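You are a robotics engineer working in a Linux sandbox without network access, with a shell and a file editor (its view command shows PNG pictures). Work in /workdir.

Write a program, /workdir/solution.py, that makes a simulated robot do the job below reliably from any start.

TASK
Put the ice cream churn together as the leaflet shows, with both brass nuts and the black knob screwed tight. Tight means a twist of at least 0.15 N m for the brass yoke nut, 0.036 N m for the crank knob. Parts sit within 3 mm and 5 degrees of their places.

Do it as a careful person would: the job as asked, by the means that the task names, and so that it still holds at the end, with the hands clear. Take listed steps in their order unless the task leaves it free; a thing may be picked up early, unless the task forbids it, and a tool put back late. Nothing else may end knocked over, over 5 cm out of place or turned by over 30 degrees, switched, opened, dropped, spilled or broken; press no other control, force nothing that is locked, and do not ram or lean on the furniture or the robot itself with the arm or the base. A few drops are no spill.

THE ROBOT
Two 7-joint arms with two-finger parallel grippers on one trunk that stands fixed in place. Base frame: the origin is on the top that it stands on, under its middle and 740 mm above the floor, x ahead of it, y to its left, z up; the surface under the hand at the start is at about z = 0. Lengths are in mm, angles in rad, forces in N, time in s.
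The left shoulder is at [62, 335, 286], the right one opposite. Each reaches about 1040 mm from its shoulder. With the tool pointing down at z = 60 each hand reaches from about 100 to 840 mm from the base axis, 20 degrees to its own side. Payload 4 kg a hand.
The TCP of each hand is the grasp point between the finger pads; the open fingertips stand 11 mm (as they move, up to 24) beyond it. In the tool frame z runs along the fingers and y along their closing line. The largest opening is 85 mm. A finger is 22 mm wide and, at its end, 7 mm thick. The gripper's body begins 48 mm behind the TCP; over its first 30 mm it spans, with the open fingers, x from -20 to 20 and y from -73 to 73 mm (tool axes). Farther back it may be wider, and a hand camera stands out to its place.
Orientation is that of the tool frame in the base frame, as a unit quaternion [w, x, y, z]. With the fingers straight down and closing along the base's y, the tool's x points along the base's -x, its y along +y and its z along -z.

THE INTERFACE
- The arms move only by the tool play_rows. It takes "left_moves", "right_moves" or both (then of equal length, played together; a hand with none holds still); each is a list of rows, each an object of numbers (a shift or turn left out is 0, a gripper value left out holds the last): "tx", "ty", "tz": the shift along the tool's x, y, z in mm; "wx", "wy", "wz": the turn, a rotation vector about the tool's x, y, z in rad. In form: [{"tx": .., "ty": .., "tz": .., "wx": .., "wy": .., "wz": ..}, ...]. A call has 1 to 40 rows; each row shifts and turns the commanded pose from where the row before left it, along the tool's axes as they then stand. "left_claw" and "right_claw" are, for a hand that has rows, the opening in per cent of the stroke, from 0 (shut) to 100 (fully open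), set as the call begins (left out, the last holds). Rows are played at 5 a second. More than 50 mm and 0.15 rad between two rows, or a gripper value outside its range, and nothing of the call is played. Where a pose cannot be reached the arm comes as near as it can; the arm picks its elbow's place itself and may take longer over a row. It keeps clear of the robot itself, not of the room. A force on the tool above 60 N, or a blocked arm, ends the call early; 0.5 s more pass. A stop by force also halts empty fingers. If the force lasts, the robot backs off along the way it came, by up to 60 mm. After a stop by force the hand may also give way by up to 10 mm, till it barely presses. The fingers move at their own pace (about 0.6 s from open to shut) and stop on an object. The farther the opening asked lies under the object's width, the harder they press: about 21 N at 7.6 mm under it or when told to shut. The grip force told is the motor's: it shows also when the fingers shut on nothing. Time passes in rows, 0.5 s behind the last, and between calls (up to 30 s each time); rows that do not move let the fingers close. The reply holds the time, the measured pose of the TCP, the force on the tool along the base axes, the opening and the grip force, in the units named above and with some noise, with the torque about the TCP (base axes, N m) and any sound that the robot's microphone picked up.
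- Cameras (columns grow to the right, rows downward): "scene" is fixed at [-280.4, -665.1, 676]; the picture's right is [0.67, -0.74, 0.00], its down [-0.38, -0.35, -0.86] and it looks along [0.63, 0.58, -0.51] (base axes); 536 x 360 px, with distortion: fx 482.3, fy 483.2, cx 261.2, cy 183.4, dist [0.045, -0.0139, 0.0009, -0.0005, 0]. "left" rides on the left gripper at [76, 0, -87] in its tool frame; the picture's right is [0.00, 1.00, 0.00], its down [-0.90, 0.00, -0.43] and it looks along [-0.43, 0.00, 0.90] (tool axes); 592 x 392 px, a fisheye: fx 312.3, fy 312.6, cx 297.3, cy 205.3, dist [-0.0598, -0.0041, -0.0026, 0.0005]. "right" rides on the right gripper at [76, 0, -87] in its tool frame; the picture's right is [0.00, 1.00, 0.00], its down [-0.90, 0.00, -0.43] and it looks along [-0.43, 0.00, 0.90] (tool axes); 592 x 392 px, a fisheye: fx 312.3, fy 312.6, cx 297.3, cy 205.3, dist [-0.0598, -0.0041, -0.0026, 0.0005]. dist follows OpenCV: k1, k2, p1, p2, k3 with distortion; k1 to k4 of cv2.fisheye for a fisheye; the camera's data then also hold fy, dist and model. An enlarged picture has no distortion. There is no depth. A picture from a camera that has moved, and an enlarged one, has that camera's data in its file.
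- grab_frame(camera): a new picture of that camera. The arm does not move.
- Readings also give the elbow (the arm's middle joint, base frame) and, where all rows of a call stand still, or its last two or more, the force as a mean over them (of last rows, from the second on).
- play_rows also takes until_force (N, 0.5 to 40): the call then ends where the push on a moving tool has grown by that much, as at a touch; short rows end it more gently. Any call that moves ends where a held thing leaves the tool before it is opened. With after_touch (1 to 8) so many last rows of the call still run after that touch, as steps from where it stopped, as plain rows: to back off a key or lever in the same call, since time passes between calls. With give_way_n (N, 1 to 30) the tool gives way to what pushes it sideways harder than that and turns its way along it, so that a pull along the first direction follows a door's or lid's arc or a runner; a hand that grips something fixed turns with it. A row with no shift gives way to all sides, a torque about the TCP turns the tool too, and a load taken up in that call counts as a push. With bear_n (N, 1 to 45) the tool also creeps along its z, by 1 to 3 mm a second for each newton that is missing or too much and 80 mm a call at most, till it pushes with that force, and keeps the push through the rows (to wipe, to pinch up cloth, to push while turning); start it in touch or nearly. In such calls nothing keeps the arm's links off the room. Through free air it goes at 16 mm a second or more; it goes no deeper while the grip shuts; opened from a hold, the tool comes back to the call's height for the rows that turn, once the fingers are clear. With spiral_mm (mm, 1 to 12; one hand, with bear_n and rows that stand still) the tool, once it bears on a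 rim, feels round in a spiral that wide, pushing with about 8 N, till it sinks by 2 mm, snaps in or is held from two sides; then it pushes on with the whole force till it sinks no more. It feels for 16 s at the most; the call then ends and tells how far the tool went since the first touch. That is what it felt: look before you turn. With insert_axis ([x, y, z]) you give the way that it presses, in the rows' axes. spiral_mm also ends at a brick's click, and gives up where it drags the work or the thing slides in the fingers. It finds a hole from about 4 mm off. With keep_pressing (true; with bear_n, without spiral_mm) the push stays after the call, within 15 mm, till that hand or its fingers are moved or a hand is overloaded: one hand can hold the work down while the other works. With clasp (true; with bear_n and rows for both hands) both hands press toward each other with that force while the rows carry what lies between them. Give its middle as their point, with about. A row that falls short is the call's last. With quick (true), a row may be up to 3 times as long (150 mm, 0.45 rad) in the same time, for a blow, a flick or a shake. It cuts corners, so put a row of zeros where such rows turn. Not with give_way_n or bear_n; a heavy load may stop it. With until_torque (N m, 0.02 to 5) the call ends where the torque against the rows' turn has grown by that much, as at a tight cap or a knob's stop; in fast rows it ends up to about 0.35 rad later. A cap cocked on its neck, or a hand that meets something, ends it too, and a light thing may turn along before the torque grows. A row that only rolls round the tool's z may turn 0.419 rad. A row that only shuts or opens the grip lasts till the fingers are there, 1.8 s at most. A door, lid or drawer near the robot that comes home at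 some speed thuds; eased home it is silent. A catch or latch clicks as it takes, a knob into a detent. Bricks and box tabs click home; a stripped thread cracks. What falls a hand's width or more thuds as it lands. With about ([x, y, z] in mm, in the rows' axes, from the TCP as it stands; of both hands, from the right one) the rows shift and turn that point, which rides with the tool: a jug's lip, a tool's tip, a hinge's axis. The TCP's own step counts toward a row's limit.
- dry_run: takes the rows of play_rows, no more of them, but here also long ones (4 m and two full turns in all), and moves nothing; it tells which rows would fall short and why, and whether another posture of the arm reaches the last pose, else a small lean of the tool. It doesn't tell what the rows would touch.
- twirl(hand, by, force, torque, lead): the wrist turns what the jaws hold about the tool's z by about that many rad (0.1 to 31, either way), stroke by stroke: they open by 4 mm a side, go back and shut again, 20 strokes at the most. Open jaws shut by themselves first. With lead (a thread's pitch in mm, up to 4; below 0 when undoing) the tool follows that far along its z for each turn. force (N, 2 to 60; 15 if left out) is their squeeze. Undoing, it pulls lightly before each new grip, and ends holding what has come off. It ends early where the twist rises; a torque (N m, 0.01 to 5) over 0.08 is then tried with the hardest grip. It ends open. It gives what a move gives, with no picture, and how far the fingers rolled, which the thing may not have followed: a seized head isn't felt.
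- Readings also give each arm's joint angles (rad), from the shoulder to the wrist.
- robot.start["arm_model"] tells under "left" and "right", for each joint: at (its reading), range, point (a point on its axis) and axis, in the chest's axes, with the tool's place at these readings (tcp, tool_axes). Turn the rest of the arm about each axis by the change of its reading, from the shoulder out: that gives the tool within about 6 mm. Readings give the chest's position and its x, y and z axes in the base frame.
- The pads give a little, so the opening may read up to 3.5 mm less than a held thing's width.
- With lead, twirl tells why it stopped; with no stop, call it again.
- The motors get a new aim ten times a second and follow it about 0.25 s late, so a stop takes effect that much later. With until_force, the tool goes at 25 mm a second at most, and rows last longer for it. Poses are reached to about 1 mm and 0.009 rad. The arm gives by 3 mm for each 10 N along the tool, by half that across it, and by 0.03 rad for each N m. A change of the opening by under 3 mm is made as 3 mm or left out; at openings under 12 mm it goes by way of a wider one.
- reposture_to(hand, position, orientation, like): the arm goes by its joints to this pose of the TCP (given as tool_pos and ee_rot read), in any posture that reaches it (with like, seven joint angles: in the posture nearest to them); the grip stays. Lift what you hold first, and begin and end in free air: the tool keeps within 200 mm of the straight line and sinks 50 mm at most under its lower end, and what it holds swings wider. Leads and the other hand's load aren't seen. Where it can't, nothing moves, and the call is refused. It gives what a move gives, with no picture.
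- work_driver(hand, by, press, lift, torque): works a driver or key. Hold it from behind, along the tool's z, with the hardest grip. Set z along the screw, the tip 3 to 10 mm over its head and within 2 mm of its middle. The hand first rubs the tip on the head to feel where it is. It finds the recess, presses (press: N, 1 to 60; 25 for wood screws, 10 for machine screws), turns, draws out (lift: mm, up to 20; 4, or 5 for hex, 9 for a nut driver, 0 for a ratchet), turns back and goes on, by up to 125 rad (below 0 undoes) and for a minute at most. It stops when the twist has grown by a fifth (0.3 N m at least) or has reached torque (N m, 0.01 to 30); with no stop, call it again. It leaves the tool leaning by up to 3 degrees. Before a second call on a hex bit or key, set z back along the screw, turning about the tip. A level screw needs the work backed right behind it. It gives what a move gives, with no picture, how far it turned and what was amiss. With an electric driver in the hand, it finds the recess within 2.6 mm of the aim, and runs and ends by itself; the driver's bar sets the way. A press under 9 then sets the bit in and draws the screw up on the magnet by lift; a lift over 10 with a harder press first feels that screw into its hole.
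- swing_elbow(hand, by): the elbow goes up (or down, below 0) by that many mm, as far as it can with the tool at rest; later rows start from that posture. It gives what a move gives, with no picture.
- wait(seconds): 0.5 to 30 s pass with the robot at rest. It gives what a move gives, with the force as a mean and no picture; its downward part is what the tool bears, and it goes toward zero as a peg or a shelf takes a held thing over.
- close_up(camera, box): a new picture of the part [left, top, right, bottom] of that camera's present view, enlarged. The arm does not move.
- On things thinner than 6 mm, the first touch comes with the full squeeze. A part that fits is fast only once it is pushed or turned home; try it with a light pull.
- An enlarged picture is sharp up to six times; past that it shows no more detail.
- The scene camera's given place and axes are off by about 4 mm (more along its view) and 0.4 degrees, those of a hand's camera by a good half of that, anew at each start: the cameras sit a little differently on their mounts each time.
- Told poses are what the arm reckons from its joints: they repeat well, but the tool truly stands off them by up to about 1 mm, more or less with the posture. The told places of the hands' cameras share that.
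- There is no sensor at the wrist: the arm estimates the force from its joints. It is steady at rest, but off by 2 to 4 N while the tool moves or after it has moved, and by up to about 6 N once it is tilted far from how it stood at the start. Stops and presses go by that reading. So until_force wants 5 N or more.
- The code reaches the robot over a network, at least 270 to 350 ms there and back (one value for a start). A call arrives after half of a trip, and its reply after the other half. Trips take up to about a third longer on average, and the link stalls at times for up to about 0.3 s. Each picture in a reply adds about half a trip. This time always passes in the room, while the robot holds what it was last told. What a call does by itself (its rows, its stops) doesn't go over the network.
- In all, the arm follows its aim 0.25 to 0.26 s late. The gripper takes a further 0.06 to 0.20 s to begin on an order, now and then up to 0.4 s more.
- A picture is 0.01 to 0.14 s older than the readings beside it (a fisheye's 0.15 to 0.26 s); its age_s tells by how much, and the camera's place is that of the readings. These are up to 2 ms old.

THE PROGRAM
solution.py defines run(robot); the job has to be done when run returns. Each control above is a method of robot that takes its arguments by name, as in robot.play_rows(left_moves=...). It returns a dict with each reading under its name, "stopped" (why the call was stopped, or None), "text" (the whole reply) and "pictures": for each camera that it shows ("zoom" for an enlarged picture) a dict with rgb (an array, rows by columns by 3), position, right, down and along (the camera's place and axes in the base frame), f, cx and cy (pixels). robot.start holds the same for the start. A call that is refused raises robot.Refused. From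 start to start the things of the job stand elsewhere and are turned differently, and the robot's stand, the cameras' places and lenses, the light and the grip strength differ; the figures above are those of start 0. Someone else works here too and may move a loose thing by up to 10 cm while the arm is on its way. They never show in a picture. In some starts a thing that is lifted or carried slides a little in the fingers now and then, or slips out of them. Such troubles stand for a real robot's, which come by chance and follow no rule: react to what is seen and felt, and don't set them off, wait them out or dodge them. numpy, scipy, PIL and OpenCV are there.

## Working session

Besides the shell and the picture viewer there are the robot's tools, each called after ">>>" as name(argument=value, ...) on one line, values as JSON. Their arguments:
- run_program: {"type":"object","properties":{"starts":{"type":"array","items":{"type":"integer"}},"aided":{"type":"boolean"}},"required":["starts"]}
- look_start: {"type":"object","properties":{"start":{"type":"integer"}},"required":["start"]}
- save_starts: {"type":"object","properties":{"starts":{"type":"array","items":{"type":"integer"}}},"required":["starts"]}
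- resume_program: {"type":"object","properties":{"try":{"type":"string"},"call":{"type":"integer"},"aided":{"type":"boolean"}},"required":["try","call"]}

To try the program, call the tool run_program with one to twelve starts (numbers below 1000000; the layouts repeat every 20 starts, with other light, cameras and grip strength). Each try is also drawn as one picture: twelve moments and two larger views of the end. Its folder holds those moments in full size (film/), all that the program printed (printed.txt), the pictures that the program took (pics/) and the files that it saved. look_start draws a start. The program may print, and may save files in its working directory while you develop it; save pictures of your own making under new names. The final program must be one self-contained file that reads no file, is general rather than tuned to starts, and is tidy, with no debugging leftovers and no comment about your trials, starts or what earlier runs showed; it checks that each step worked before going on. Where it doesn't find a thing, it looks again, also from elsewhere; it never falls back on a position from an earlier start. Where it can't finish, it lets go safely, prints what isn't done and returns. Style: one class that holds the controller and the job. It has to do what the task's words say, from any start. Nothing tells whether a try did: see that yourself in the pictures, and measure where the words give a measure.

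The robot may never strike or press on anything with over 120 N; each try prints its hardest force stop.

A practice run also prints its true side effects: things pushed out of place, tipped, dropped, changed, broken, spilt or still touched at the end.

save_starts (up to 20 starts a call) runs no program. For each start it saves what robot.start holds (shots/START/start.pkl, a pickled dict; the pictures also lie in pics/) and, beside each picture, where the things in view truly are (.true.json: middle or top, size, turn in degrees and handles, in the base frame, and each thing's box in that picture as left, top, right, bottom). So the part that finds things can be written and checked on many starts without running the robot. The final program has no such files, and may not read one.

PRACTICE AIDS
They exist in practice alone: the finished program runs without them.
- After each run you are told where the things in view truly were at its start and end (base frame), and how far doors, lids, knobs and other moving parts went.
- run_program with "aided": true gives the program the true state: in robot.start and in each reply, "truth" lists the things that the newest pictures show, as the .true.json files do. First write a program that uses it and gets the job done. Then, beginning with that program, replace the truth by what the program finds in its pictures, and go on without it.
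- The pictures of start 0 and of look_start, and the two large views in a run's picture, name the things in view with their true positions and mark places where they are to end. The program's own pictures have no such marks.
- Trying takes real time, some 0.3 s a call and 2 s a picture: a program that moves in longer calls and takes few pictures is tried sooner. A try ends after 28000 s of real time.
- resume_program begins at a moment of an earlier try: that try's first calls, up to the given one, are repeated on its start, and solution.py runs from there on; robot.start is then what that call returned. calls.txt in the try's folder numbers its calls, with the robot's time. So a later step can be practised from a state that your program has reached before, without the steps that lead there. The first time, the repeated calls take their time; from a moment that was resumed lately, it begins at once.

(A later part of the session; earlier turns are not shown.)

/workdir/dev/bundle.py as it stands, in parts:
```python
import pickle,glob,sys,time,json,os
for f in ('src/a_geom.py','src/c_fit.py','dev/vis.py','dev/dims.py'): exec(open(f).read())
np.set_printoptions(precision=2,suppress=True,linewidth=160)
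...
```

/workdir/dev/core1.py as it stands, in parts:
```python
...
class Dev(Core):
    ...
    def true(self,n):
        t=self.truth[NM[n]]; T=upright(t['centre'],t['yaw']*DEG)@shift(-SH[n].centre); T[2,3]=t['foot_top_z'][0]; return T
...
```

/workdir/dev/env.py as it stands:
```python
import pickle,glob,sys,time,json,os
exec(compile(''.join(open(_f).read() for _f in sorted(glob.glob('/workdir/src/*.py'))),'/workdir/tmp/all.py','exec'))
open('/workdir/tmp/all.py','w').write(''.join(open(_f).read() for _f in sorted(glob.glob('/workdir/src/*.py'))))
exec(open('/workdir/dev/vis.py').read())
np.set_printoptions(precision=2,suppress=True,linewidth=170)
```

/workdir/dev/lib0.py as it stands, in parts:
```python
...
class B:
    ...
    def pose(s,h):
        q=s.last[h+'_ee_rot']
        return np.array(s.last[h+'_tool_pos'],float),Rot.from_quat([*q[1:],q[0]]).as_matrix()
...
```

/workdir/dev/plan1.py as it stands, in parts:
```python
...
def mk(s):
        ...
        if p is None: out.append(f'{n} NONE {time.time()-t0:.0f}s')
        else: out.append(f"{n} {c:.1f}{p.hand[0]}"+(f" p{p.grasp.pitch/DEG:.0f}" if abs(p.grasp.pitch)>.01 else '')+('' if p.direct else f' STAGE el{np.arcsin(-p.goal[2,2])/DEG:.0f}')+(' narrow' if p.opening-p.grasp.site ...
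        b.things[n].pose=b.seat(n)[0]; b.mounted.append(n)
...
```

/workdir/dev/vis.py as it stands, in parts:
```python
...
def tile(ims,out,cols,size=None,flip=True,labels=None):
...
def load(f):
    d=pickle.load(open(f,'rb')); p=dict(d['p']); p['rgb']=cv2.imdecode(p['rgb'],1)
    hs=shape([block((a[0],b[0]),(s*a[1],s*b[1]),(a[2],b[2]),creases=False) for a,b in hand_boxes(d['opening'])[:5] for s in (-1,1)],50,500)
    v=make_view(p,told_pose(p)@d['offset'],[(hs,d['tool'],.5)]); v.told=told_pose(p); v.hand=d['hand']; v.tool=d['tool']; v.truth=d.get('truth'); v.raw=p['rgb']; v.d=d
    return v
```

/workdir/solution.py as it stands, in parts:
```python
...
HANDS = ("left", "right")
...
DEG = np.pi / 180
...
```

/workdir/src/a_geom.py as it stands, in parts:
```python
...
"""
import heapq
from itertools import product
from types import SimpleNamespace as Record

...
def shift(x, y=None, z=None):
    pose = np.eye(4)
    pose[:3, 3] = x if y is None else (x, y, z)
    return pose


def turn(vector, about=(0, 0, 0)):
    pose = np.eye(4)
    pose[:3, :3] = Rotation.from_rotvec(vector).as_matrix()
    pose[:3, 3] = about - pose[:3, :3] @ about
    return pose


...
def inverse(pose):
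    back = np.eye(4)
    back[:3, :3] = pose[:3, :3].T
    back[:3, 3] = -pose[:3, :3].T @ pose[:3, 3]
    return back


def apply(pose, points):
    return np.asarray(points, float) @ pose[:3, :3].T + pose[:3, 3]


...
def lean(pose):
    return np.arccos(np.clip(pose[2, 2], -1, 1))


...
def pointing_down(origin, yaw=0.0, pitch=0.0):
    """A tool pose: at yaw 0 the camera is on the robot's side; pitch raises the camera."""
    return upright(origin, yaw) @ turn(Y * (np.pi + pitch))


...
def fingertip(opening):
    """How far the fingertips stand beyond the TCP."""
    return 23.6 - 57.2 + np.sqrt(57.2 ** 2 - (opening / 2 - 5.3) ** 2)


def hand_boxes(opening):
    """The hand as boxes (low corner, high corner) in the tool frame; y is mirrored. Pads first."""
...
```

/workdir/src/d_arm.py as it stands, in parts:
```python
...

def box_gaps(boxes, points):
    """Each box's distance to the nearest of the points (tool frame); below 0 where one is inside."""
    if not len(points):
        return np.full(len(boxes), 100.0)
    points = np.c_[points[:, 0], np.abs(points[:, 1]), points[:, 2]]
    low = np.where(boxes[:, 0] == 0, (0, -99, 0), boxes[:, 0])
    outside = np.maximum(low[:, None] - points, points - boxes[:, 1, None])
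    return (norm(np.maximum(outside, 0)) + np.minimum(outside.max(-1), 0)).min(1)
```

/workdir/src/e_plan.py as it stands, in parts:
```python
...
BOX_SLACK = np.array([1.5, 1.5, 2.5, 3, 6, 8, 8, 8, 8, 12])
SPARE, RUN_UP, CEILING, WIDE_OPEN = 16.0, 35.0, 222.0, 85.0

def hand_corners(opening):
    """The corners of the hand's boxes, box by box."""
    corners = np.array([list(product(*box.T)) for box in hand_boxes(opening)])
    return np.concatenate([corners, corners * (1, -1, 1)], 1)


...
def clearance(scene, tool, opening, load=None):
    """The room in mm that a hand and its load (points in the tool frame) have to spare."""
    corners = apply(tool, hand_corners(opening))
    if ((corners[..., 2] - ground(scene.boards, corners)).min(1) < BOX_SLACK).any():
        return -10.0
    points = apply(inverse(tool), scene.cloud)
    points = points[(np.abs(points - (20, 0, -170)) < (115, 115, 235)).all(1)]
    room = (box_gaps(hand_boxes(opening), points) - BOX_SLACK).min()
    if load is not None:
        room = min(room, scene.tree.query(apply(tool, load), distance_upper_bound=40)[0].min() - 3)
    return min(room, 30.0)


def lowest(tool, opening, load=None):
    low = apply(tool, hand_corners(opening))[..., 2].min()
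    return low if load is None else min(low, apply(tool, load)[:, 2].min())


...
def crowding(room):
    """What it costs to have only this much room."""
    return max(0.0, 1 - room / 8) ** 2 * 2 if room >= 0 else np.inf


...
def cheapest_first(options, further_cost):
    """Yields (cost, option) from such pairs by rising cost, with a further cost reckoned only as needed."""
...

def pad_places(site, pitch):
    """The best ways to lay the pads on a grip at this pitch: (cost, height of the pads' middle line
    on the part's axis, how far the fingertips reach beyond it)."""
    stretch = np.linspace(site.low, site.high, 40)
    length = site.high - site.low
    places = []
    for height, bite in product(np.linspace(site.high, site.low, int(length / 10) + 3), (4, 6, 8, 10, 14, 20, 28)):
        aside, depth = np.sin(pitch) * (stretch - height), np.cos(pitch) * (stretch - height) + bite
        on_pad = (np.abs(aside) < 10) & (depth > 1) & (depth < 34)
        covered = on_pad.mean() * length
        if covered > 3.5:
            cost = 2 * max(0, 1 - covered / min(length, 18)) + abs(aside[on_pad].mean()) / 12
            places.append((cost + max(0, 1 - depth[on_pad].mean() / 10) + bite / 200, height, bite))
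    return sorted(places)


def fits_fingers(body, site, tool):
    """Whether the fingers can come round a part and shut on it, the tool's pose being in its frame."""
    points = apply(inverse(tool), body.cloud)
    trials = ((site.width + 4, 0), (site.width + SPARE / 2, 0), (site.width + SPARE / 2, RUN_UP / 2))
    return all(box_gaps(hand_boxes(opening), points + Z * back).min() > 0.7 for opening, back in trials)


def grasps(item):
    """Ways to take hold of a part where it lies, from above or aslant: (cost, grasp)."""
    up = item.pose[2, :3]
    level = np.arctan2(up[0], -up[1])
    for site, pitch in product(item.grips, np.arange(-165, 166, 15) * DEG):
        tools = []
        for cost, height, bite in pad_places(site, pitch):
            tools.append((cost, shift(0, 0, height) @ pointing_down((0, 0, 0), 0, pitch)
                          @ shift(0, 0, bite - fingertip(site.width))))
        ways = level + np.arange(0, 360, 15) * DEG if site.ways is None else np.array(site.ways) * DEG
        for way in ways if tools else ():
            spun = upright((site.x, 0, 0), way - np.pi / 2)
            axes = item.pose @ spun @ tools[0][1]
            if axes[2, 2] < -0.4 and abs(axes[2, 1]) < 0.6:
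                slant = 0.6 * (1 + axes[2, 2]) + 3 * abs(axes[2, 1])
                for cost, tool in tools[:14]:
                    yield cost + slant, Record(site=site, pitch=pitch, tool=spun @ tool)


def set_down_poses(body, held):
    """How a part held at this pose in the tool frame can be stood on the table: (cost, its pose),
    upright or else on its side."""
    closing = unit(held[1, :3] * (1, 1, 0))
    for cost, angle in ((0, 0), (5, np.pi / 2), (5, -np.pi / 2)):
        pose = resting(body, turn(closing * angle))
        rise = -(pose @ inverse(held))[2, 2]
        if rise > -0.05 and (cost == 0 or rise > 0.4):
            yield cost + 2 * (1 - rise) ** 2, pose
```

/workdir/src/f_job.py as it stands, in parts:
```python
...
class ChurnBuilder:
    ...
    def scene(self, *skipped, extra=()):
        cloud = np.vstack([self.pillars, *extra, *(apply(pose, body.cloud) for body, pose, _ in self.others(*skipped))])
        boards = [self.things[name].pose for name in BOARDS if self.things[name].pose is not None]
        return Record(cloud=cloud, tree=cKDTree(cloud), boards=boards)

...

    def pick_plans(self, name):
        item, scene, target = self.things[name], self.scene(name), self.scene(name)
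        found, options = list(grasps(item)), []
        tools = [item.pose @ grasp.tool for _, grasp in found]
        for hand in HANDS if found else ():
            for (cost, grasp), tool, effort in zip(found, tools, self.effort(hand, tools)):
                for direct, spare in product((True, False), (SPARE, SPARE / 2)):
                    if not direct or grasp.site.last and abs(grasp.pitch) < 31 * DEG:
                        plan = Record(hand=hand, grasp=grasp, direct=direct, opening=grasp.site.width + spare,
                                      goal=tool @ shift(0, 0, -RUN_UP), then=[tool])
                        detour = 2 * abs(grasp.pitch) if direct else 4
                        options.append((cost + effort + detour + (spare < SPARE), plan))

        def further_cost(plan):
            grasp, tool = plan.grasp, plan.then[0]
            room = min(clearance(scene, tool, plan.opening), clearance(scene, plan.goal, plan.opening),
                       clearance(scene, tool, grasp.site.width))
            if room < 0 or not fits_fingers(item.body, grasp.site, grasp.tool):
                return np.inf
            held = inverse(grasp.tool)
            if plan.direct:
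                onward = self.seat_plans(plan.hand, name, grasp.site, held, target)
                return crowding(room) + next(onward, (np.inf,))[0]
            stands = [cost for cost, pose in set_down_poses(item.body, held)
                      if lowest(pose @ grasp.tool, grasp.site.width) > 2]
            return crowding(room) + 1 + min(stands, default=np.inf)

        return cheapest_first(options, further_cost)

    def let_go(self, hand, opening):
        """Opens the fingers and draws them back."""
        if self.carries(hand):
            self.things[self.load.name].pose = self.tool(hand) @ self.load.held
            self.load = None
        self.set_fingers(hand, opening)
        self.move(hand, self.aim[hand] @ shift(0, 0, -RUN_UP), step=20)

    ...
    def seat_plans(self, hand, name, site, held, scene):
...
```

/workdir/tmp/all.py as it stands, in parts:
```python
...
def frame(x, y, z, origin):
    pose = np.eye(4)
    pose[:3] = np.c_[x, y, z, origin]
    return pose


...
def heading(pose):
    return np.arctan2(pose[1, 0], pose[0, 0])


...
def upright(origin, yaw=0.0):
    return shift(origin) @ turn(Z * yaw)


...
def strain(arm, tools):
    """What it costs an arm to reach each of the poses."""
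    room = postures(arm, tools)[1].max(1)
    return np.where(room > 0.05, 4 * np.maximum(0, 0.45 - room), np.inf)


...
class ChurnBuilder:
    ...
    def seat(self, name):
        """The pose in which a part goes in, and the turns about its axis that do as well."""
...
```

```bash
cd /workdir; python3 - <<'E'
import re
def sub(p,a,b,n=1):
    s=open(p).read(); assert s.count(a)>=1,(p,a); open(p,'w').write(s.replace(a,b) if n==0 else s.replace(a,b,n))
s=open('src/d_arm.py').read()
i=s.index('def box_gaps')
s=s[:i]+'''def box_gaps(boxes, tool, columns):
    """For each box of a hand, the gap to the nearest of the points (3 x n); below 0 if one is inside."""
    back = inverse(tool).astype(np.float32)
    x, y, z = back[:3, :3] @ columns + back[:3, 3:]
    near = (np.abs(x - 20) < 115) & (np.abs(y) < 115) & (np.abs(z + 170) < 235)
    low = np.where(boxes[:, 0] == 0, (0, -99, 0), boxes[:, 0])
    gaps = [np.maximum(low[:, k, None] - values, values - boxes[:, 1, k, None])
            for k, values in enumerate((x[near], np.abs(y[near]), z[near]))]
    return np.maximum(np.maximum(gaps[0], gaps[1]), gaps[2]).min(1, initial=100)


'''
open('src/d_arm.py','w').write(s)
sub('src/e_plan.py','''    points = apply(inverse(tool), scene.cloud)
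    points = points[(np.abs(points - (20, 0, -170)) < (115, 115, 235)).all(1)]
    room = (box_gaps(hand_boxes(opening), points) - BOX_SLACK).min()
    if load is not None:
''','''    room = (box_gaps(hand_boxes(opening), tool, scene.columns) - BOX_SLACK).min()
    if load is not None and room > -1:
''')
sub('src/e_plan.py','''    points = apply(inverse(tool), body.cloud)
    trials = ((site.width + 4, 0), (site.width + SPARE / 2, 0), (site.width + SPARE / 2, RUN_UP / 2))
    return all(box_gaps(hand_boxes(opening), points + Z * back).min() > 0.7 for opening, back in trials)
''','''    trials = ((site.width + 4, 0), (site.width + SPARE / 2, 0), (site.width + SPARE / 2, RUN_UP / 2))
    return all(box_gaps(hand_boxes(opening), tool @ shift(0, 0, -back), body.cloud.T).min() > 0.7
               for opening, back in trials)
''')
sub('src/e_plan.py','def hand_corners(opening):','@cache\ndef hand_corners(opening):')
sub('src/a_geom.py','import heapq\n','import heapq\nfrom functools import cache\n')
sub('src/f_job.py','return Record(cloud=cloud, tree=cKDTree(cloud), boards=boards)','return Record(cloud=cloud, columns=cloud.T.astype(np.float32, "C"), tree=cKDTree(cloud), boards=boards)')
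E
cat > tmp/t1.py <<'E'
import sys
sys.argv=['x']
__name__='m'
exec(open('/workdir/dev/plan1.py').read())
b=mk(0)
for n in ['cover','crank','first nut']:
  it=b.things[n]; sc=b.scene(n); print(n,it.pose[:3,3],lean(it.pose))
  for site in it.grips[:1]:
    for c,h,bite in pad_places(site,0)[:14]:
        t=shift(0,0,h)@pointing_down((0,0,0))@shift(0,0,bite-fingertip(site.width))
        if n=='crank': t=turn(Z*0)@t
        print('  %.2f h%.1f bite %d tip %.1f'%(c,h,bite,h-bite),fits_fingers(it.body,site,t),box_gaps(hand_boxes(site.width+4),t,it.body.cloud.T)[:5], round(clearance(sc,it.pose@t,site.width+16),1))
E
python3 tmp/t1.py
```

```text
cover [249.6  253.99   9.24] 0.010271377836744991
  0.03 h12.9 bite 6 tip 6.9 False [-3.08  2.49 19.67 26.17 54.11] -1.9
  0.04 h12.9 bite 8 tip 4.9 False [-3.08  1.06 17.67 24.17 52.11] -3.9
  0.05 h12.9 bite 10 tip 2.9 False [-3.08 -0.94 15.67 22.17 50.11] -5.9
  0.05 h16.6 bite 10 tip 6.6 False [-3.08  2.19 19.37 25.87 53.81] -2.2
  0.06 h16.6 bite 8 tip 8.6 False [-2.89  3.92 21.37 27.87 55.81] -0.2
  0.06 h12.9 bite 4 tip 8.9 False [-2.59  3.92 21.67 28.17 56.11] 0.1
  0.07 h12.9 bite 14 tip -1.1 False [-3.39 -1.81 11.67 18.17 46.11] -10.0
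  0.07 h16.6 bite 14 tip 2.6 False [-3.08 -1.13 15.37 21.87 49.81] -6.2
  0.07 h20.3 bite 14 tip 6.3 False [-3.08  1.89 19.07 25.57 53.51] -2.5
  0.10 h12.9 bite 20 tip -7.1 False [-3.74 -3.04  5.67 12.17 40.11] -10.0
  0.10 h16.6 bite 20 tip -3.4 False [-3.39 -2.53  9.37 15.87 43.81] -10.0
  0.10 h20.3 bite 20 tip 0.3 False [-3.39 -1.81 13.07 19.57 47.51] -7.0
  0.10 h24.0 bite 20 tip 4.0 False [-3.08  0.16 16.77 23.27 51.21] -4.8
  0.14 h20.3 bite 28 tip -7.7 False [-3.74 -3.04  5.07 11.96 39.51] -10.0
crank [ 425.37 -200.37   13.1 ] 1.5175827817210508
  0.02 h0.0 bite 4 tip -4.0 True [ 2.06  9.06 20.56 27.06 28.55] -10.0
  0.03 h0.0 bite 6 tip -6.0 True [ 2.06  9.06 18.56 25.06 28.15] -10.0
  0.04 h0.0 bite 8 tip -8.0 True [ 2.06  9.06 16.56 23.06 27.15] -10.0
  0.04 h4.1 bite 8 tip -3.9 True [ 2.06  9.06 20.63 27.13 28.59] -10.0
  0.05 h0.0 bite 10 tip -10.0 True [ 2.06  9.06 14.56 21.06 26.8 ] -10.0
  0.05 h4.1 bite 10 tip -5.9 True [ 2.06  9.06 18.63 25.13 28.15] -10.0
  0.07 h0.0 bite 14 tip -14.0 True [ 2.06  9.06 10.56 17.06 25.71] -10.0
  0.07 h4.1 bite 14 tip -9.9 True [ 2.06  9.06 14.63 21.13 26.87] -10.0
  0.07 h8.1 bite 14 tip -5.9 True [ 2.06  9.06 18.7  25.2  28.15] -10.0
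  0.10 h0.0 bite 20 tip -20.0 True [ 2.06  9.06  4.56 12.06 25.71] -10.0
  0.10 h4.1 bite 20 tip -15.9 True [ 2.06  9.06  8.63 15.13 25.71] -10.0
  0.10 h8.1 bite 20 tip -11.9 True [ 2.06  9.06 12.7  19.2  26.43] -10.0
  0.10 h12.2 bite 20 tip -7.8 True [ 2.06  9.06 16.76 23.26 27.15] -10.0
  0.14 h8.1 bite 28 tip -19.9 True [ 2.06  9.06  4.7  12.06 25.71] -10.0
first nut [ 252.1  -183.13    9.  ] 0.0
  0.04 h6.3 bite 6 tip 0.3 True [ 1.86  8.86 20.13 26.63 54.29] -2.7
  0.04 h6.3 bite 8 tip -1.7 True [ 1.86  8.86 18.13 24.63 52.29] -10.0
  0.05 h6.3 bite 10 tip -3.7 True [ 1.86  8.86 16.13 22.63 50.29] -10.0
  0.05 h10.2 bite 10 tip 0.2 True [ 1.86  8.86 20.08 26.58 54.24] -2.7
  0.07 h6.3 bite 14 tip -7.7 True [ 1.86  8.86 12.13 18.63 46.29] -10.0
  0.07 h10.2 bite 14 tip -3.8 True [ 1.86  8.86 16.08 22.58 50.24] -10.0
  0.07 h14.2 bite 14 tip 0.2 True [ 1.86  8.86 20.03 26.53 54.19] -2.7
  0.10 h6.3 bite 20 tip -13.7 True [ 1.86  8.86  6.13 13.56 40.29] -10.0
  0.10 h10.2 bite 20 tip -9.8 True [ 1.86  8.86 10.08 16.58 44.24] -10.0
  0.10 h14.2 bite 20 tip -5.8 True [ 1.86  8.86 14.03 20.53 48.19] -10.0
  0.14 h10.2 bite 28 tip -17.8 True [ 1.86  8.86  3.87 11.86 36.24] -10.0
  0.14 h14.2 bite 28 tip -13.8 True [ 1.86  8.86  6.03 13.56 40.19] -10.0
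  0.22 h6.3 bite 4 tip 2.3 True [ 1.86  8.86 22.13 28.63 56.29] -2.7
  0.24 h10.2 bite 8 tip 2.2 True [ 1.86  8.86 22.08 28.58 56.24] -2.7
```

```bash
cd /workdir; cat > dev/sub.py <<'E'
def sub(p,a,b,n=1):
    p='/workdir/src/'+p if '/' not in p else p
    s=open(p).read(); assert s.count(a)>=1,(p,a)
    assert n==0 or s.count(a)==1,('multiple',p,a)
    open(p,'w').write(s.replace(a,b))
def between_(p,a,b,new):
    "replace from start of a up to start of b"
    p='/workdir/src/'+p if '/' not in p else p
    s=open(p).read(); assert s.count(a)==1,(s.count(a),a); i=s.index(a); j=s.index(b,i+1) if b else len(s)
    open(p,'w').write(s[:i]+new+s[j:])
E
python3 - <<'E'
exec(open('/workdir/dev/sub.py').read())
between_('e_plan.py','def pad_places','def set_down_poses','''def pad_places(site, pitch):
    """The ways to lay the pads on a grip at this pitch, best first: (cost, tool pose about the grip's axis)."""
    stretch = np.linspace(site.low, site.high, 40)
    length = site.high - site.low
    places = {}
    for height, bite in product(np.linspace(site.high, site.low, int(length / 10) + 3), (4, 6, 8, 10, 14, 20, 28)):
        aside, depth = np.sin(pitch) * (stretch - height), np.cos(pitch) * (stretch - height) + bite
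        on_pad = (np.abs(aside) < 10) & (depth > 1) & (depth < 34)
        covered = on_pad.mean() * length
        if covered > 3.5:
            cost = 2 * max(0, 1 - covered / min(length, 18)) + abs(aside[on_pad].mean()) / 12
            tool = pointing_down((0, 0, height), 0, pitch) @ shift(0, 0, bite - fingertip(site.width))
            places[tuple(np.round(tool[:3, 3] / 1.5))] = (cost + max(0, 1 - depth[on_pad].mean() / 10) + bite / 200, tool)
    return sorted(places.values(), key=lambda place: place[0])


def fits_fingers(body, site, tool):
    """Whether the fingers can come round a part and shut on it, the tool's pose being in its frame."""
    trials = ((site.width + 4, 0), (site.width + SPARE / 2, 0), (site.width + SPARE / 2, RUN_UP / 2))
    return all(box_gaps(hand_boxes(opening), tool @ shift(0, 0, -back), body.cloud.T).min() > 0.7
               for opening, back in trials)


def approaches(item):
    """The sides from which to take hold of a part where it lies, from above or aslant."""
    up = item.pose[2, :3]
    level = np.arctan2(up[0], -up[1])
    for site, pitch in product(item.grips, np.arange(-165, 166, 15) * DEG):
        places = pad_places(site, pitch)
        ways = level + np.arange(0, 360, 15) * DEG if site.ways is None else np.array(site.ways) * DEG
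        for way in ways if places else ():
            spin = upright((site.x, 0, 0), way - np.pi / 2)
            tool = item.pose @ spin @ places[0][1]
            if tool[2, 2] < -0.4 and abs(tool[2, 1]) < 0.6:
                yield Record(site=site, pitch=pitch, spin=spin, places=places, tool=tool, grasp=None,
                             cost=0.6 * (1 + tool[2, 2]) + 3 * abs(tool[2, 1]))


def best_grasp(scene, item, approach):
    """The firmest grasp from this side that the part and its surroundings leave room for."""
    site, best = approach.site, Record(cost=np.inf)
    for (cost, place), spare in product(approach.places, (SPARE, SPARE / 2)):
        cost, tool, room = cost + (spare < SPARE), item.pose @ approach.spin @ place, np.inf
        for opening, back in ((site.width, 0), (site.width + spare, 0), (site.width + spare, RUN_UP)):
            if cost + crowding(room) < best.cost:
                room = min(room, clearance(scene, tool @ shift(0, 0, -back), opening))
        if cost + crowding(room) < best.cost and fits_fingers(item.body, site, approach.spin @ place):
            best = Record(cost=cost + crowding(room), site=site, place=place, tool=approach.spin @ place,
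                          opening=site.width + spare)
    return best


''')
between_('f_job.py','    def pick_plans','    def let_go','''    def pick_plans(self, name):
        item, scene = self.things[name], self.scene(name)
        sides, options, seat_costs = list(approaches(item)), [], {}
        for hand in HANDS if sides else ():
            for side, effort in zip(sides, self.effort(hand, [side.tool for side in sides])):
                options.append((side.cost + effort + 5, Record(hand=hand, side=side, direct=False)))
                if side.site.last and abs(side.pitch) < 31 * DEG:
                    options.append((side.cost + effort + 2 * abs(side.pitch), Record(hand=hand, side=side, direct=True)))

        def further_cost(plan):
            grasp = plan.grasp = plan.side.grasp = plan.side.grasp or best_grasp(scene, item, plan.side)
            if grasp.cost == np.inf:
                return np.inf
            tool, held = item.pose @ grasp.tool, inverse(grasp.tool)
            plan.goal, plan.then, plan.opening = tool @ shift(0, 0, -RUN_UP), [tool], grasp.opening
            if not plan.direct:
                return grasp.cost + min((cost for cost, pose in set_down_poses(item.body, held)
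                                         if lowest(pose @ grasp.tool, grasp.site.width) > 2), default=np.inf)
            key = plan.hand, (grasp.tool if grasp.site.ways else grasp.place).tobytes()
            if key not in seat_costs:
                seat_costs[key] = next(self.seat_plans(plan.hand, name, grasp.site, held, scene), (np.inf,))[0]
            return grasp.cost + seat_costs[key]

        return cheapest_first(options, further_cost)

''')
sub('dev/plan1.py' if False else '/workdir/dev/plan1.py','''(f" p{p.grasp.pitch/DEG:.0f}" if abs(p.grasp.pitch)>.01 else '')''','''(f" p{p.side.pitch/DEG:.0f}" if abs(p.side.pitch)>.01 else '')''')
E
(timeout 500 python3 -u dev/plan1.py 0,1,3,6,7 > tmp/o1.txt 2>&1 &  timeout 500 python3 -u dev/plan1.py 11,12,13,16,17 > tmp/o2.txt 2>&1; wait); cat tmp/o1.txt tmp/o2.txt
```

```text
0 can 2.1l p15 tip81.7; dasher 1.4l tip121.3; cover 3.2r tip14.3; yoke 1.3r tip14.9; first nut 2.7l tip2.3; second nut 2.9r tip2.3; crank 10.9r p-90 STAGE el87 tip26.0; knob 2.5l tip10.6 | holder 0.8 ('right', array([-0.5,  0.8, -0.3]), np.float64(1.0))
1 can 2.1l p15; dasher 5.7l p-45 STAGE el85; cover 5.1r p-15; yoke 2.3r p15; first nut 3.9l p-15; second nut 3.3r p15; crank 5.6r STAGE el89; knob 2.3l | holder 1.1 ('left', array([-0.6, -0.6, -0.4]), np.float64(-0.9))
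3 can 13.5l p105 STAGE el57; dasher 0.7l; cover 4.2l p15; yoke 1.9l; first nut 1.8l; second nut 3.8l p30; crank 3.6l; knob 1.7l | holder 0.6 ('left', array([-0.5, -0.8, -0.3]), np.float64(1.0))
6 can 6.3l p-60 STAGE el60; dasher 1.0l; cover 3.4r; yoke 1.3r; first nut 2.2l; second nut 2.2l p15; crank 3.7r; knob 13.4r p-135 STAGE el43 | holder 0.8 ('left', array([-0.5, -0.8, -0.3]), np.float64(1.0))
7 can 0.9l; dasher 1.0l; cover 5.4r p15; yoke 1.4r; first nut 2.1r; second nut 2.7r; crank 5.5r STAGE el90; knob 1.9l | holder 0.8 ('left', array([-0.5, -0.8, -0.3]), np.float64(1.0))
11 can 6.4l p-60 STAGE el61; dasher 1.0l; cover 3.4r; yoke 1.3r; first nut 2.1l p15; second nut 2.4l; crank 4.0r; knob 2.0l | holder 0.8 ('left', array([-0.5, -0.8, -0.3]), np.float64(1.0))
12 can 1.9l p15; dasher 4.7l p-30; cover 4.6r; yoke 2.9l p15; first nut 3.2r p15; second nut 3.0r; crank 3.9r; knob 2.3l | holder 0.7 ('left', array([-0.7, -0.7, -0.3]), np.float64(1.0))
13 can 2.2l p15; dasher NONE 3s; cover 4.9r p15; yoke 2.5l; first nut 2.3l; second nut 3.0r; crank 5.7r STAGE el89; knob 2.1l | holder 0.8 ('left', array([-0.5, -0.8, -0.3]), np.float64(1.0))
16 can 1.1l; dasher 0.9l; cover 4.0l p15; yoke 2.1r; first nut 2.9l p-15; second nut 3.6r p15; crank 11.8l p-105 STAGE el71; knob 2.1l | holder 0.8 ('left', array([-0.7, -0.7, -0.3]), np.float64(1.0))
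17 can 1.3l; dasher 0.8l; cover 3.1l p15; yoke 1.6r; first nut 2.9r; second nut 2.6l p15; crank 4.0l; knob 7.1l p60 STAGE el50 | holder 0.6 ('left', array([-0.5, -0.8, -0.3]), np.float64(1.0))
```

```bash
cd /workdir; cat > tmp/t1.py <<'E'
import sys
sys.argv=['x']
__name__='m'
exec(open('/workdir/dev/plan1.py').read())
for s,n in ((0,'can'),(1,'crank'),(7,'crank'),(13,'crank'),(7,'cover'),(13,'dasher'),(12,'dasher'),(3,'second nut')):
  b=mk(s)
  for m in ORDER[:ORDER.index(n)]:
    b.things[m].pose=b.seat(m)[0]; b.mounted.append(m)
    if m in NUTS: b.things[m].pose[2,3]=129.5
  it=b.things[n]; sc=b.scene(n); print(s,n,it.pose[:3,3],it.pose[:3,2],'lean %.0f'%(lean(it.pose)/DEG),'pail',b.things['pail'].pose[:2,3],'%.0f'%(heading(b.things['pail'].pose)/DEG))
  k=0;seen=set()
  for c,p in b.pick_plans(n):
    key=(p.hand,round(p.side.pitch/DEG),p.direct)
    if key in seen: continue
    seen.add(key)
    print('   %.2f'%c,key,'side %.2f effort %.2f strain %.2f grasp %.2f'%(p.side.cost,b.effort(p.hand,[p.side.tool])[0],strain(b.arms[p.hand],[p.side.tool])[0],p.grasp.cost),'open+',p.opening-p.grasp.site.width,'tip %.1f'%apply(p.grasp.tool,Z*fingertip(p.grasp.site.width))[2])
    k+=1
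    if k==5: break
E
python3 tmp/t1.py; ls runs/024_start13/ | head -30; ls shots/13 shots/13/pics
```

```text
0 can [333.5  258.85   9.21] [0.   0.01 1.  ] lean 0 pail [294.13 -40.83] 21
   2.05 ('left', 15, True) side 0.04 effort 0.22 strain 0.00 grasp 0.08 open+ 16.0 tip 81.7
   2.08 ('left', 0, True) side 0.02 effort 1.10 strain 0.91 grasp 0.02 open+ 16.0 tip 84.8
   2.26 ('right', 0, True) side 0.02 effort 1.49 strain 0.00 grasp 0.02 open+ 16.0 tip 84.8
   2.42 ('left', -15, True) side 0.04 effort 0.59 strain 0.00 grasp 0.08 open+ 16.0 tip 81.7
   3.01 ('left', 30, True) side 0.10 effort 0.30 strain 0.00 grasp 0.26 open+ 16.0 tip 89.5
1 crank [ 380.16 -220.84    0.38] [0.01 0.   1.  ] lean 1 pail [212.01   8.16] 82
   5.60 ('right', 0, False) side 0.01 effort 0.57 strain 0.15 grasp 0.02 open+ 16.0 tip 17.0
   5.73 ('right', -15, False) side 0.06 effort 0.61 strain 0.00 grasp 0.06 open+ 16.0 tip 16.3
   5.80 ('right', 15, False) side 0.05 effort 0.49 strain 0.00 grasp 0.26 open+ 16.0 tip 17.5
   5.83 ('right', -30, False) side 0.12 effort 0.63 strain 0.00 grasp 0.05 open+ 16.0 tip 17.3
   5.93 ('right', 30, False) side 0.12 effort 0.73 strain 0.00 grasp 0.05 open+ 16.0 tip 17.3
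7 crank [ 490.48 -155.51    9.02] [0. 0. 1.] lean 0 pail [365.59  51.97] 2
   5.49 ('right', 0, False) side 0.00 effort 0.47 strain 0.00 grasp 0.02 open+ 16.0 tip 17.0
   5.59 ('right', 15, False) side 0.02 effort 0.51 strain 0.00 grasp 0.06 open+ 16.0 tip 16.3
   5.65 ('right', -15, False) side 0.03 effort 0.56 strain 0.00 grasp 0.06 open+ 16.0 tip 16.3
   5.71 ('right', 30, False) side 0.08 effort 0.54 strain 0.00 grasp 0.05 open+ 16.0 tip 17.3
   5.90 ('right', -30, False) side 0.09 effort 0.73 strain 0.00 grasp 0.05 open+ 16.0 tip 17.3
13 crank [312.82 -73.51   9.19] [-0.01 -0.01  1.  ] lean 1 pail [272.78  49.38] 8
   5.69 ('right', 0, False) side 0.02 effort 0.64 strain 0.00 grasp 0.02 open+ 16.0 tip 17.0
   5.78 ('right', 15, False) side 0.04 effort 0.67 strain 0.00 grasp 0.06 open+ 16.0 tip 16.3
   6.03 ('right', 30, False) side 0.13 effort 0.79 strain 0.00 grasp 0.07 open+ 16.0 tip 17.3
   6.07 ('left', 0, False) side 0.02 effort 1.03 strain 0.00 grasp 0.02 open+ 16.0 tip 17.0
   6.09 ('right', -15, False) side 0.07 effort 0.95 strain 0.00 grasp 0.06 open+ 16.0 tip 16.3
7 cover [235.45 357.21   5.3 ] [-0.22  0.02  0.97] lean 13 pail [365.59  51.97] 2
   5.37 ('right', 15, True) side 0.34 effort 1.81 strain 0.00 grasp 1.45 open+ 16.0 tip 16.4
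   5.59 ('left', 30, True) side 0.03 effort 1.58 strain 1.46 grasp 1.75 open+ 16.0 tip 18.8
   5.60 ('right', -15, True) side 0.34 effort 2.09 strain 0.00 grasp 1.39 open+ 16.0 tip 16.4
   6.05 ('left', -30, True) side 0.03 effort 1.98 strain 1.46 grasp 1.75 open+ 16.0 tip 18.8
   6.36 ('right', 30, True) side 0.37 effort 1.81 strain 0.00 grasp 1.75 open+ 16.0 tip 18.8
13 dasher [369.79 178.53  24.65] [ 0.07 -1.    0.  ] lean 90 pail [272.78  49.38] 8
12 dasher [358.49 184.45  20.39] [ 0.   -1.   -0.01] lean 91 pail [194.88  86.41] 139
   4.75 ('left', -30, True) side 0.31 effort 1.50 strain 0.51 grasp 0.82 open+ 15.999999999999998 tip 121.8
   5.38 ('right', -30, True) side 0.31 effort 1.83 strain 0.63 grasp 0.82 open+ 15.999999999999998 tip 121.8
   6.32 ('left', -45, False) side 0.18 effort 0.92 strain 0.00 grasp 0.05 open+ 15.999999999999998 tip 101.9
   6.32 ('left', 45, False) side 0.18 effort 0.92 strain 0.00 grasp 0.05 open+ 15.999999999999998 tip 101.9
   6.53 ('left', -60, False) side 0.08 effort 0.90 strain 0.00 grasp 0.05 open+ 15.999999999999998 tip 104.0
3 second nut [265.87 256.84   9.  ] [0. 0. 1.] lean 0 pail [321.48 132.41] 12
   3.81 ('left', 30, True) side 0.08 effort 1.10 strain 0.79 grasp 0.86 open+ 16.000000000000004 tip 7.3
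   4.39 ('left', -30, True) side 0.08 effort 1.31 strain 0.79 grasp 0.86 open+ 16.000000000000004 tip 7.3
   4.47 ('right', -15, True) side 0.02 effort 1.89 strain 0.26 grasp 0.76 open+ 16.000000000000004 tip 4.5
   4.63 ('right', 15, True) side 0.02 effort 2.05 strain 0.26 grasp 0.76 open+ 16.000000000000004 tip 4.5
   5.06 ('right', 0, True) side -0.00 effort 1.66 strain 0.00 grasp 2.14 open+ 16.000000000000004 tip 2.3
c_left0.pkl
c_left1.pkl
c_left2.pkl
c_left3.pkl
c_right0.pkl
c_right1.pkl
c_right2.pkl
c_right3.pkl
calls.txt
film
film.png
o_dasher0.pkl
o_dasher1.pkl
o_dasher2.pkl
pics
printed.txt
s_left0.pkl
s_left1.pkl
s_left2.pkl
s_left3.pkl
s_left4.pkl
s_left5.pkl
s_right0.pkl
s_right1.pkl
s_right2.pkl
s_right3.pkl
s_right4.pkl
s_right5.pkl
solution.py
w_left1.pkl
shots/13:
pics
start.pkl

shots/13/pics:
000_left.json
000_left.png
000_left.true.json
000_right.json
000_right.png
000_right.true.json
000_scene.json
000_scene.png
000_scene.true.json
```

```bash
cd /workdir; cat dev/vis.py; cat dev/det1.py | head -30; cat > tmp/t2.py <<'E'
exec(open('/workdir/dev/env.py').read())
ims=[]
for s in (13,12,1):
  for k in range(3):
    p=pickle.load(open(f'runs/024_start{s}/o_dasher{k}.pkl','rb'))
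    pic=p['pic'] if 'pic' in p else p
    if k==0 and s==13: print(p.keys())
    ims.append(cv2.resize(pic['rgb'],(420,420)))
im=np.vstack([np.hstack(ims[i:i+3]) for i in (0,3,6)])
cv2.imwrite('tmp/v.png',im[...,::-1])
E
python3 tmp/t2.py; python3 -c "
import json;d=json.load(open('/workdir/shots/13/pics/000_scene.true.json'));print(json.dumps(d)[:2500])"
```

```text
def overlay(view,items,scale=1):
    im=np.clip(view.image[:,:,::-1],0,255).astype(np.uint8).copy()
    if scale!=1: im=cv2.resize(im,None,fx=scale,fy=scale,interpolation=cv2.INTER_CUBIC)
    for body,pose,bl in items:
        idx=visible_edges(body,pose,view,bl)
        if not len(idx): continue
        f=match_edges(body,pose,view,idx,0.3); ok=f.clear*np.exp(-.5*(f.gap/np.maximum(.3,f.pixel))**2)
        for (u,v),o in zip((project(view,f.points)+.5)*scale-.5,ok):
            cv2.circle(im,(int(u*8),int(v*8)),9,(0,255,0) if o>.4 else (255,0,255),-1,cv2.LINE_AA,3)
    return im
def tile(ims,out,cols,size=None,flip=True,labels=None):
    o=[]
    for k,im in enumerate(ims):
        if flip: im=im[::-1,::-1].copy()
        if size: s=size/max(im.shape[:2]); im=cv2.resize(im,None,fx=s,fy=s,interpolation=cv2.INTER_AREA)
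        if labels: cv2.putText(im,str(labels[k]),(4,16),0,.5,(255,0,0),2)
        o.append(im)
    H=max(i.shape[0] for i in o); W=max(i.shape[1] for i in o)
    o=[cv2.copyMakeBorder(i,0,H-i.shape[0],0,W-i.shape[1],0) for i in o]
    while len(o)%cols: o.append(o[0]*0)
    cv2.imwrite(out,np.vstack([np.hstack(o[i:i+cols]) for i in range(0,len(o),cols)]))
def load(f):
    d=pickle.load(open(f,'rb')); p=dict(d['p']); p['rgb']=cv2.imdecode(p['rgb'],1)
    hs=shape([block((a[0],b[0]),(s*a[1],s*b[1]),(a[2],b[2]),creases=False) for a,b in hand_boxes(d['opening'])[:5] for s in (-1,1)],50,500)
    v=make_view(p,told_pose(p)@d['offset'],[(hs,d['tool'],.5)]); v.told=told_pose(p); v.hand=d['hand']; v.tool=d['tool']; v.truth=d.get('truth'); v.raw=p['rgb']; v.d=d
    return v
exec(open('/workdir/dev/env.py').read())
SH=dict(pail=pail_shape(),leaflet=leaflet_shape(),basket=basket_shape(),board=board_shape(),yoke=yoke_shape(),can=can_shape(),dasher=dasher_shape(),cover=cover_shape(),crank=crank_shape(),nut=nut_shape(),knob=knob_shape())
NM=dict(pail='ice cream pail',leaflet='churn leaflet',basket='ironing basket',board='churn board',can='cream can',dasher='ice cream dasher',cover='can cover',yoke='churn yoke',crank='ice cream crank',nut='brass yoke nut',knob='crank knob')
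R=dict(pail=[(0,0)],leaflet=[(0,0)],basket=[(0,0)],board=[(0,0)],can=[(0,0),(90,0)],dasher=[(0,0),(90,45),(90,0),(40,0),(40,45),(60,0),(60,45)],cover=[(0,0),(180,0),(14,0)],yoke=[(0,0),(180,0),(65,90)],crank=[(0,0),(90,90),(90,-90)],nut=[(0,0),(180,0),(90,0)],knob=[(0,0),(180,0),(90,0)])
PER=dict(pail=180,leaflet=360,basket=180,board=180,can=0,dasher=90,cover=0,yoke=180,crank=360,nut=0,knob=0)
def survey(s):
    d=f'runs/024_start{s}'
    vs=[load(f) for f in sorted(glob.glob(d+'/s_*.pkl'))]
    t=[t for t in json.load(open(f'shots/{s}/pics/000_scene.true.json'))['things']]
    tr=dict((x['name']+str(k),x) for k,x in enumerate(t))
    for v in vs:
        for n,x in v.truth.items():
            if not any(norm(np.array(x['centre'])-y['centre'])<5 for y in tr.values()): tr[n]=x
    P=[x for x in tr.values() if x['name']=='ice cream pail'][0]; P=upright((*P['centre'][:2],0),P['yaw']*DEG)
    for h in HANDS:
        cs=[load(f) for f in sorted(glob.glob(d+f'/c_{h}*.pkl'))]
        _,off=calibrate(SH['pail'],P,cs)
        for v in vs:
            if v.hand==h: v.pose=v.told@off
    return vs,list(tr.values())
def nearest(vs,p,n=4):
    vs=[v for v in vs if in_picture(v,project(v,p[None]))[0]]
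    return sorted(vs,key=lambda v:norm(v.pose[:2,3]-p[:2]))[:n]
if __name__=='__main__':
  for s in sys.argv[1].split(','):
    vs,tr=survey(int(s)); t0=time.time(); vol=edge_volume(vs); print('start',s,'vol',time.time()-t0)
    for n,b in SH.items():
        t0=time.time()
        rests=[resting(b,turn(Y*a*DEG)@turn(Z*r*DEG),g) for a,r in R[n] for g in ((0,) if n in('pail','leaflet','basket','board') else (0,9))]
        if n=='leaflet': rests=[resting(b,np.eye(4))]
dict_keys(['p', 'hand', 'tool', 'opening', 'offset', 'truth'])
{"time_s": 0.0, "things": [{"name": "ice cream pail", "centre": [273.0, 49.0, 72.0], "size": [202.0, 144.0, 144.0], "yaw": 9.0, "tilt": 0, "foot_top_z": [0.0, 144.0], "box": [218, 119, 288, 210]}, {"name": "cream can", "centre": [308.0, 294.0, 63.0], "size": [58.0, 58.0, 108.0], "yaw": 36.0, "tilt": 0, "foot_top_z": [9.0, 117.0], "box": [125, 131, 162, 174]}, {"name": "ice cream dasher", "centre": [376.0, 96.0, 25.0], "size": [50.0, 50.0, 165.0], "yaw": -176.0, "tilt": 90, "foot_top_z": [0.0, 50.0], "box": [200, 128, 238, 148]}, {"name": "can cover", "centre": [192.0, 362.0, 21.0], "size": [59.0, 59.0, 24.0], "yaw": -169.0, "tilt": 0, "foot_top_z": [9.0, 33.0], "box": [100, 196, 126, 222]}, {"name": "churn yoke", "centre": [315.0, -262.0, 23.0], "size": [202.0, 49.0, 35.0], "yaw": -80.0, "tilt": 3, "foot_top_z": [0.0, 46.0], "box": [344, 155, 432, 180]}, {"name": "ice cream crank", "centre": [340.0, -75.0, 30.0], "size": [78.0, 24.0, 42.0], "yaw": -2.0, "tilt": 0, "foot_top_z": [9.0, 51.0], "box": [302, 135, 314, 172]}, {"name": "brass yoke nut", "centre": [205.0, 288.0, 18.0], "size": [27.0, 27.0, 17.0], "yaw": 86.0, "tilt": 0, "foot_top_z": [9.0, 26.0], "box": [139, 198, 153, 210]}, {"name": "brass yoke nut", "centre": [244.0, -94.0, 18.0], "size":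 [27.0, 27.0, 17.0], "yaw": 116.0, "tilt": 0, "foot_top_z": [9.0, 26.0], "box": [310, 187, 322, 201]}, {"name": "crank knob", "centre": [188.0, -161.0, 24.0], "size": [26.0, 26.0, 29.0], "yaw": 39.0, "tilt": 0, "foot_top_z": [9.0, 38.0], "box": [341, 212, 353, 224]}, {"name": "churn leaflet", "centre": [522.0, 59.0, 133.0], "size": [420.0, 193.0, 265.0], "yaw": -90.0, "tilt": 0, "foot_top_z": [0.0, 265.0], "box": [151, -1, 351, 126]}, {"name": "left churn board", "centre": [262.0, 299.0, 5.0], "size": [200.0, 220.0, 9.0], "yaw": -87.0, "tilt": 0, "foot_top_z": [0.0, 9.0], "box": [99, 139, 192, 229]}, {"name": "small yellow t-shirt", "centre": [383.0, 529.0, 38.0], "corners": [[317.0, 622.0, 12.0], [296.0, 449.0, 12.0], [449.0, 470.0, 26.0], [451.0, 590.0, 5.0]], "top_z": 120.0, "own_corners": [[383.0, 518.0, 27.0], [397.0, 536.0, 5.0], [324.0, 552.0, 5.0], [465.0, 570.0, 7.0]], "lies_open": 0.18, "neck": [390.0, 591.0, 5.0], "box": [13, 88, 91, 165]}, {"name": "right churn board", "centre": [262.0, -167.0, 5.0], "size": [200.0, 220.0, 9.0], "yaw": -84.0, "tilt": 0, "foot_top_z": [0.0, 9.0], "box": [300, 143, 399, 240]}, {"name": "ironing basket", "centre": [380.0, 537.0, 23.0], "size": [245.0, 205.0, 45.0], "yaTraceback (most recent call last):
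  File "/workdir/tmp/t2.py", line 8, in <module>
    ims.append(cv2.resize(pic['rgb'],(420,420)))
                          ~~~^^^^^^^
KeyError: 'rgb'
```

```bash
cd /workdir; cat > tmp/t2.py <<'E'
exec(open('/workdir/dev/env.py').read())
ims=[]
for s in (13,12,1):
  for k in range(3):
    v=load(f'runs/024_start{s}/o_dasher{k}.pkl'); ims.append(v.raw[...,::-1])
tile(ims,'tmp/v.png',3,420)
E
python3 tmp/t2.py
```

```text
(no output)
```

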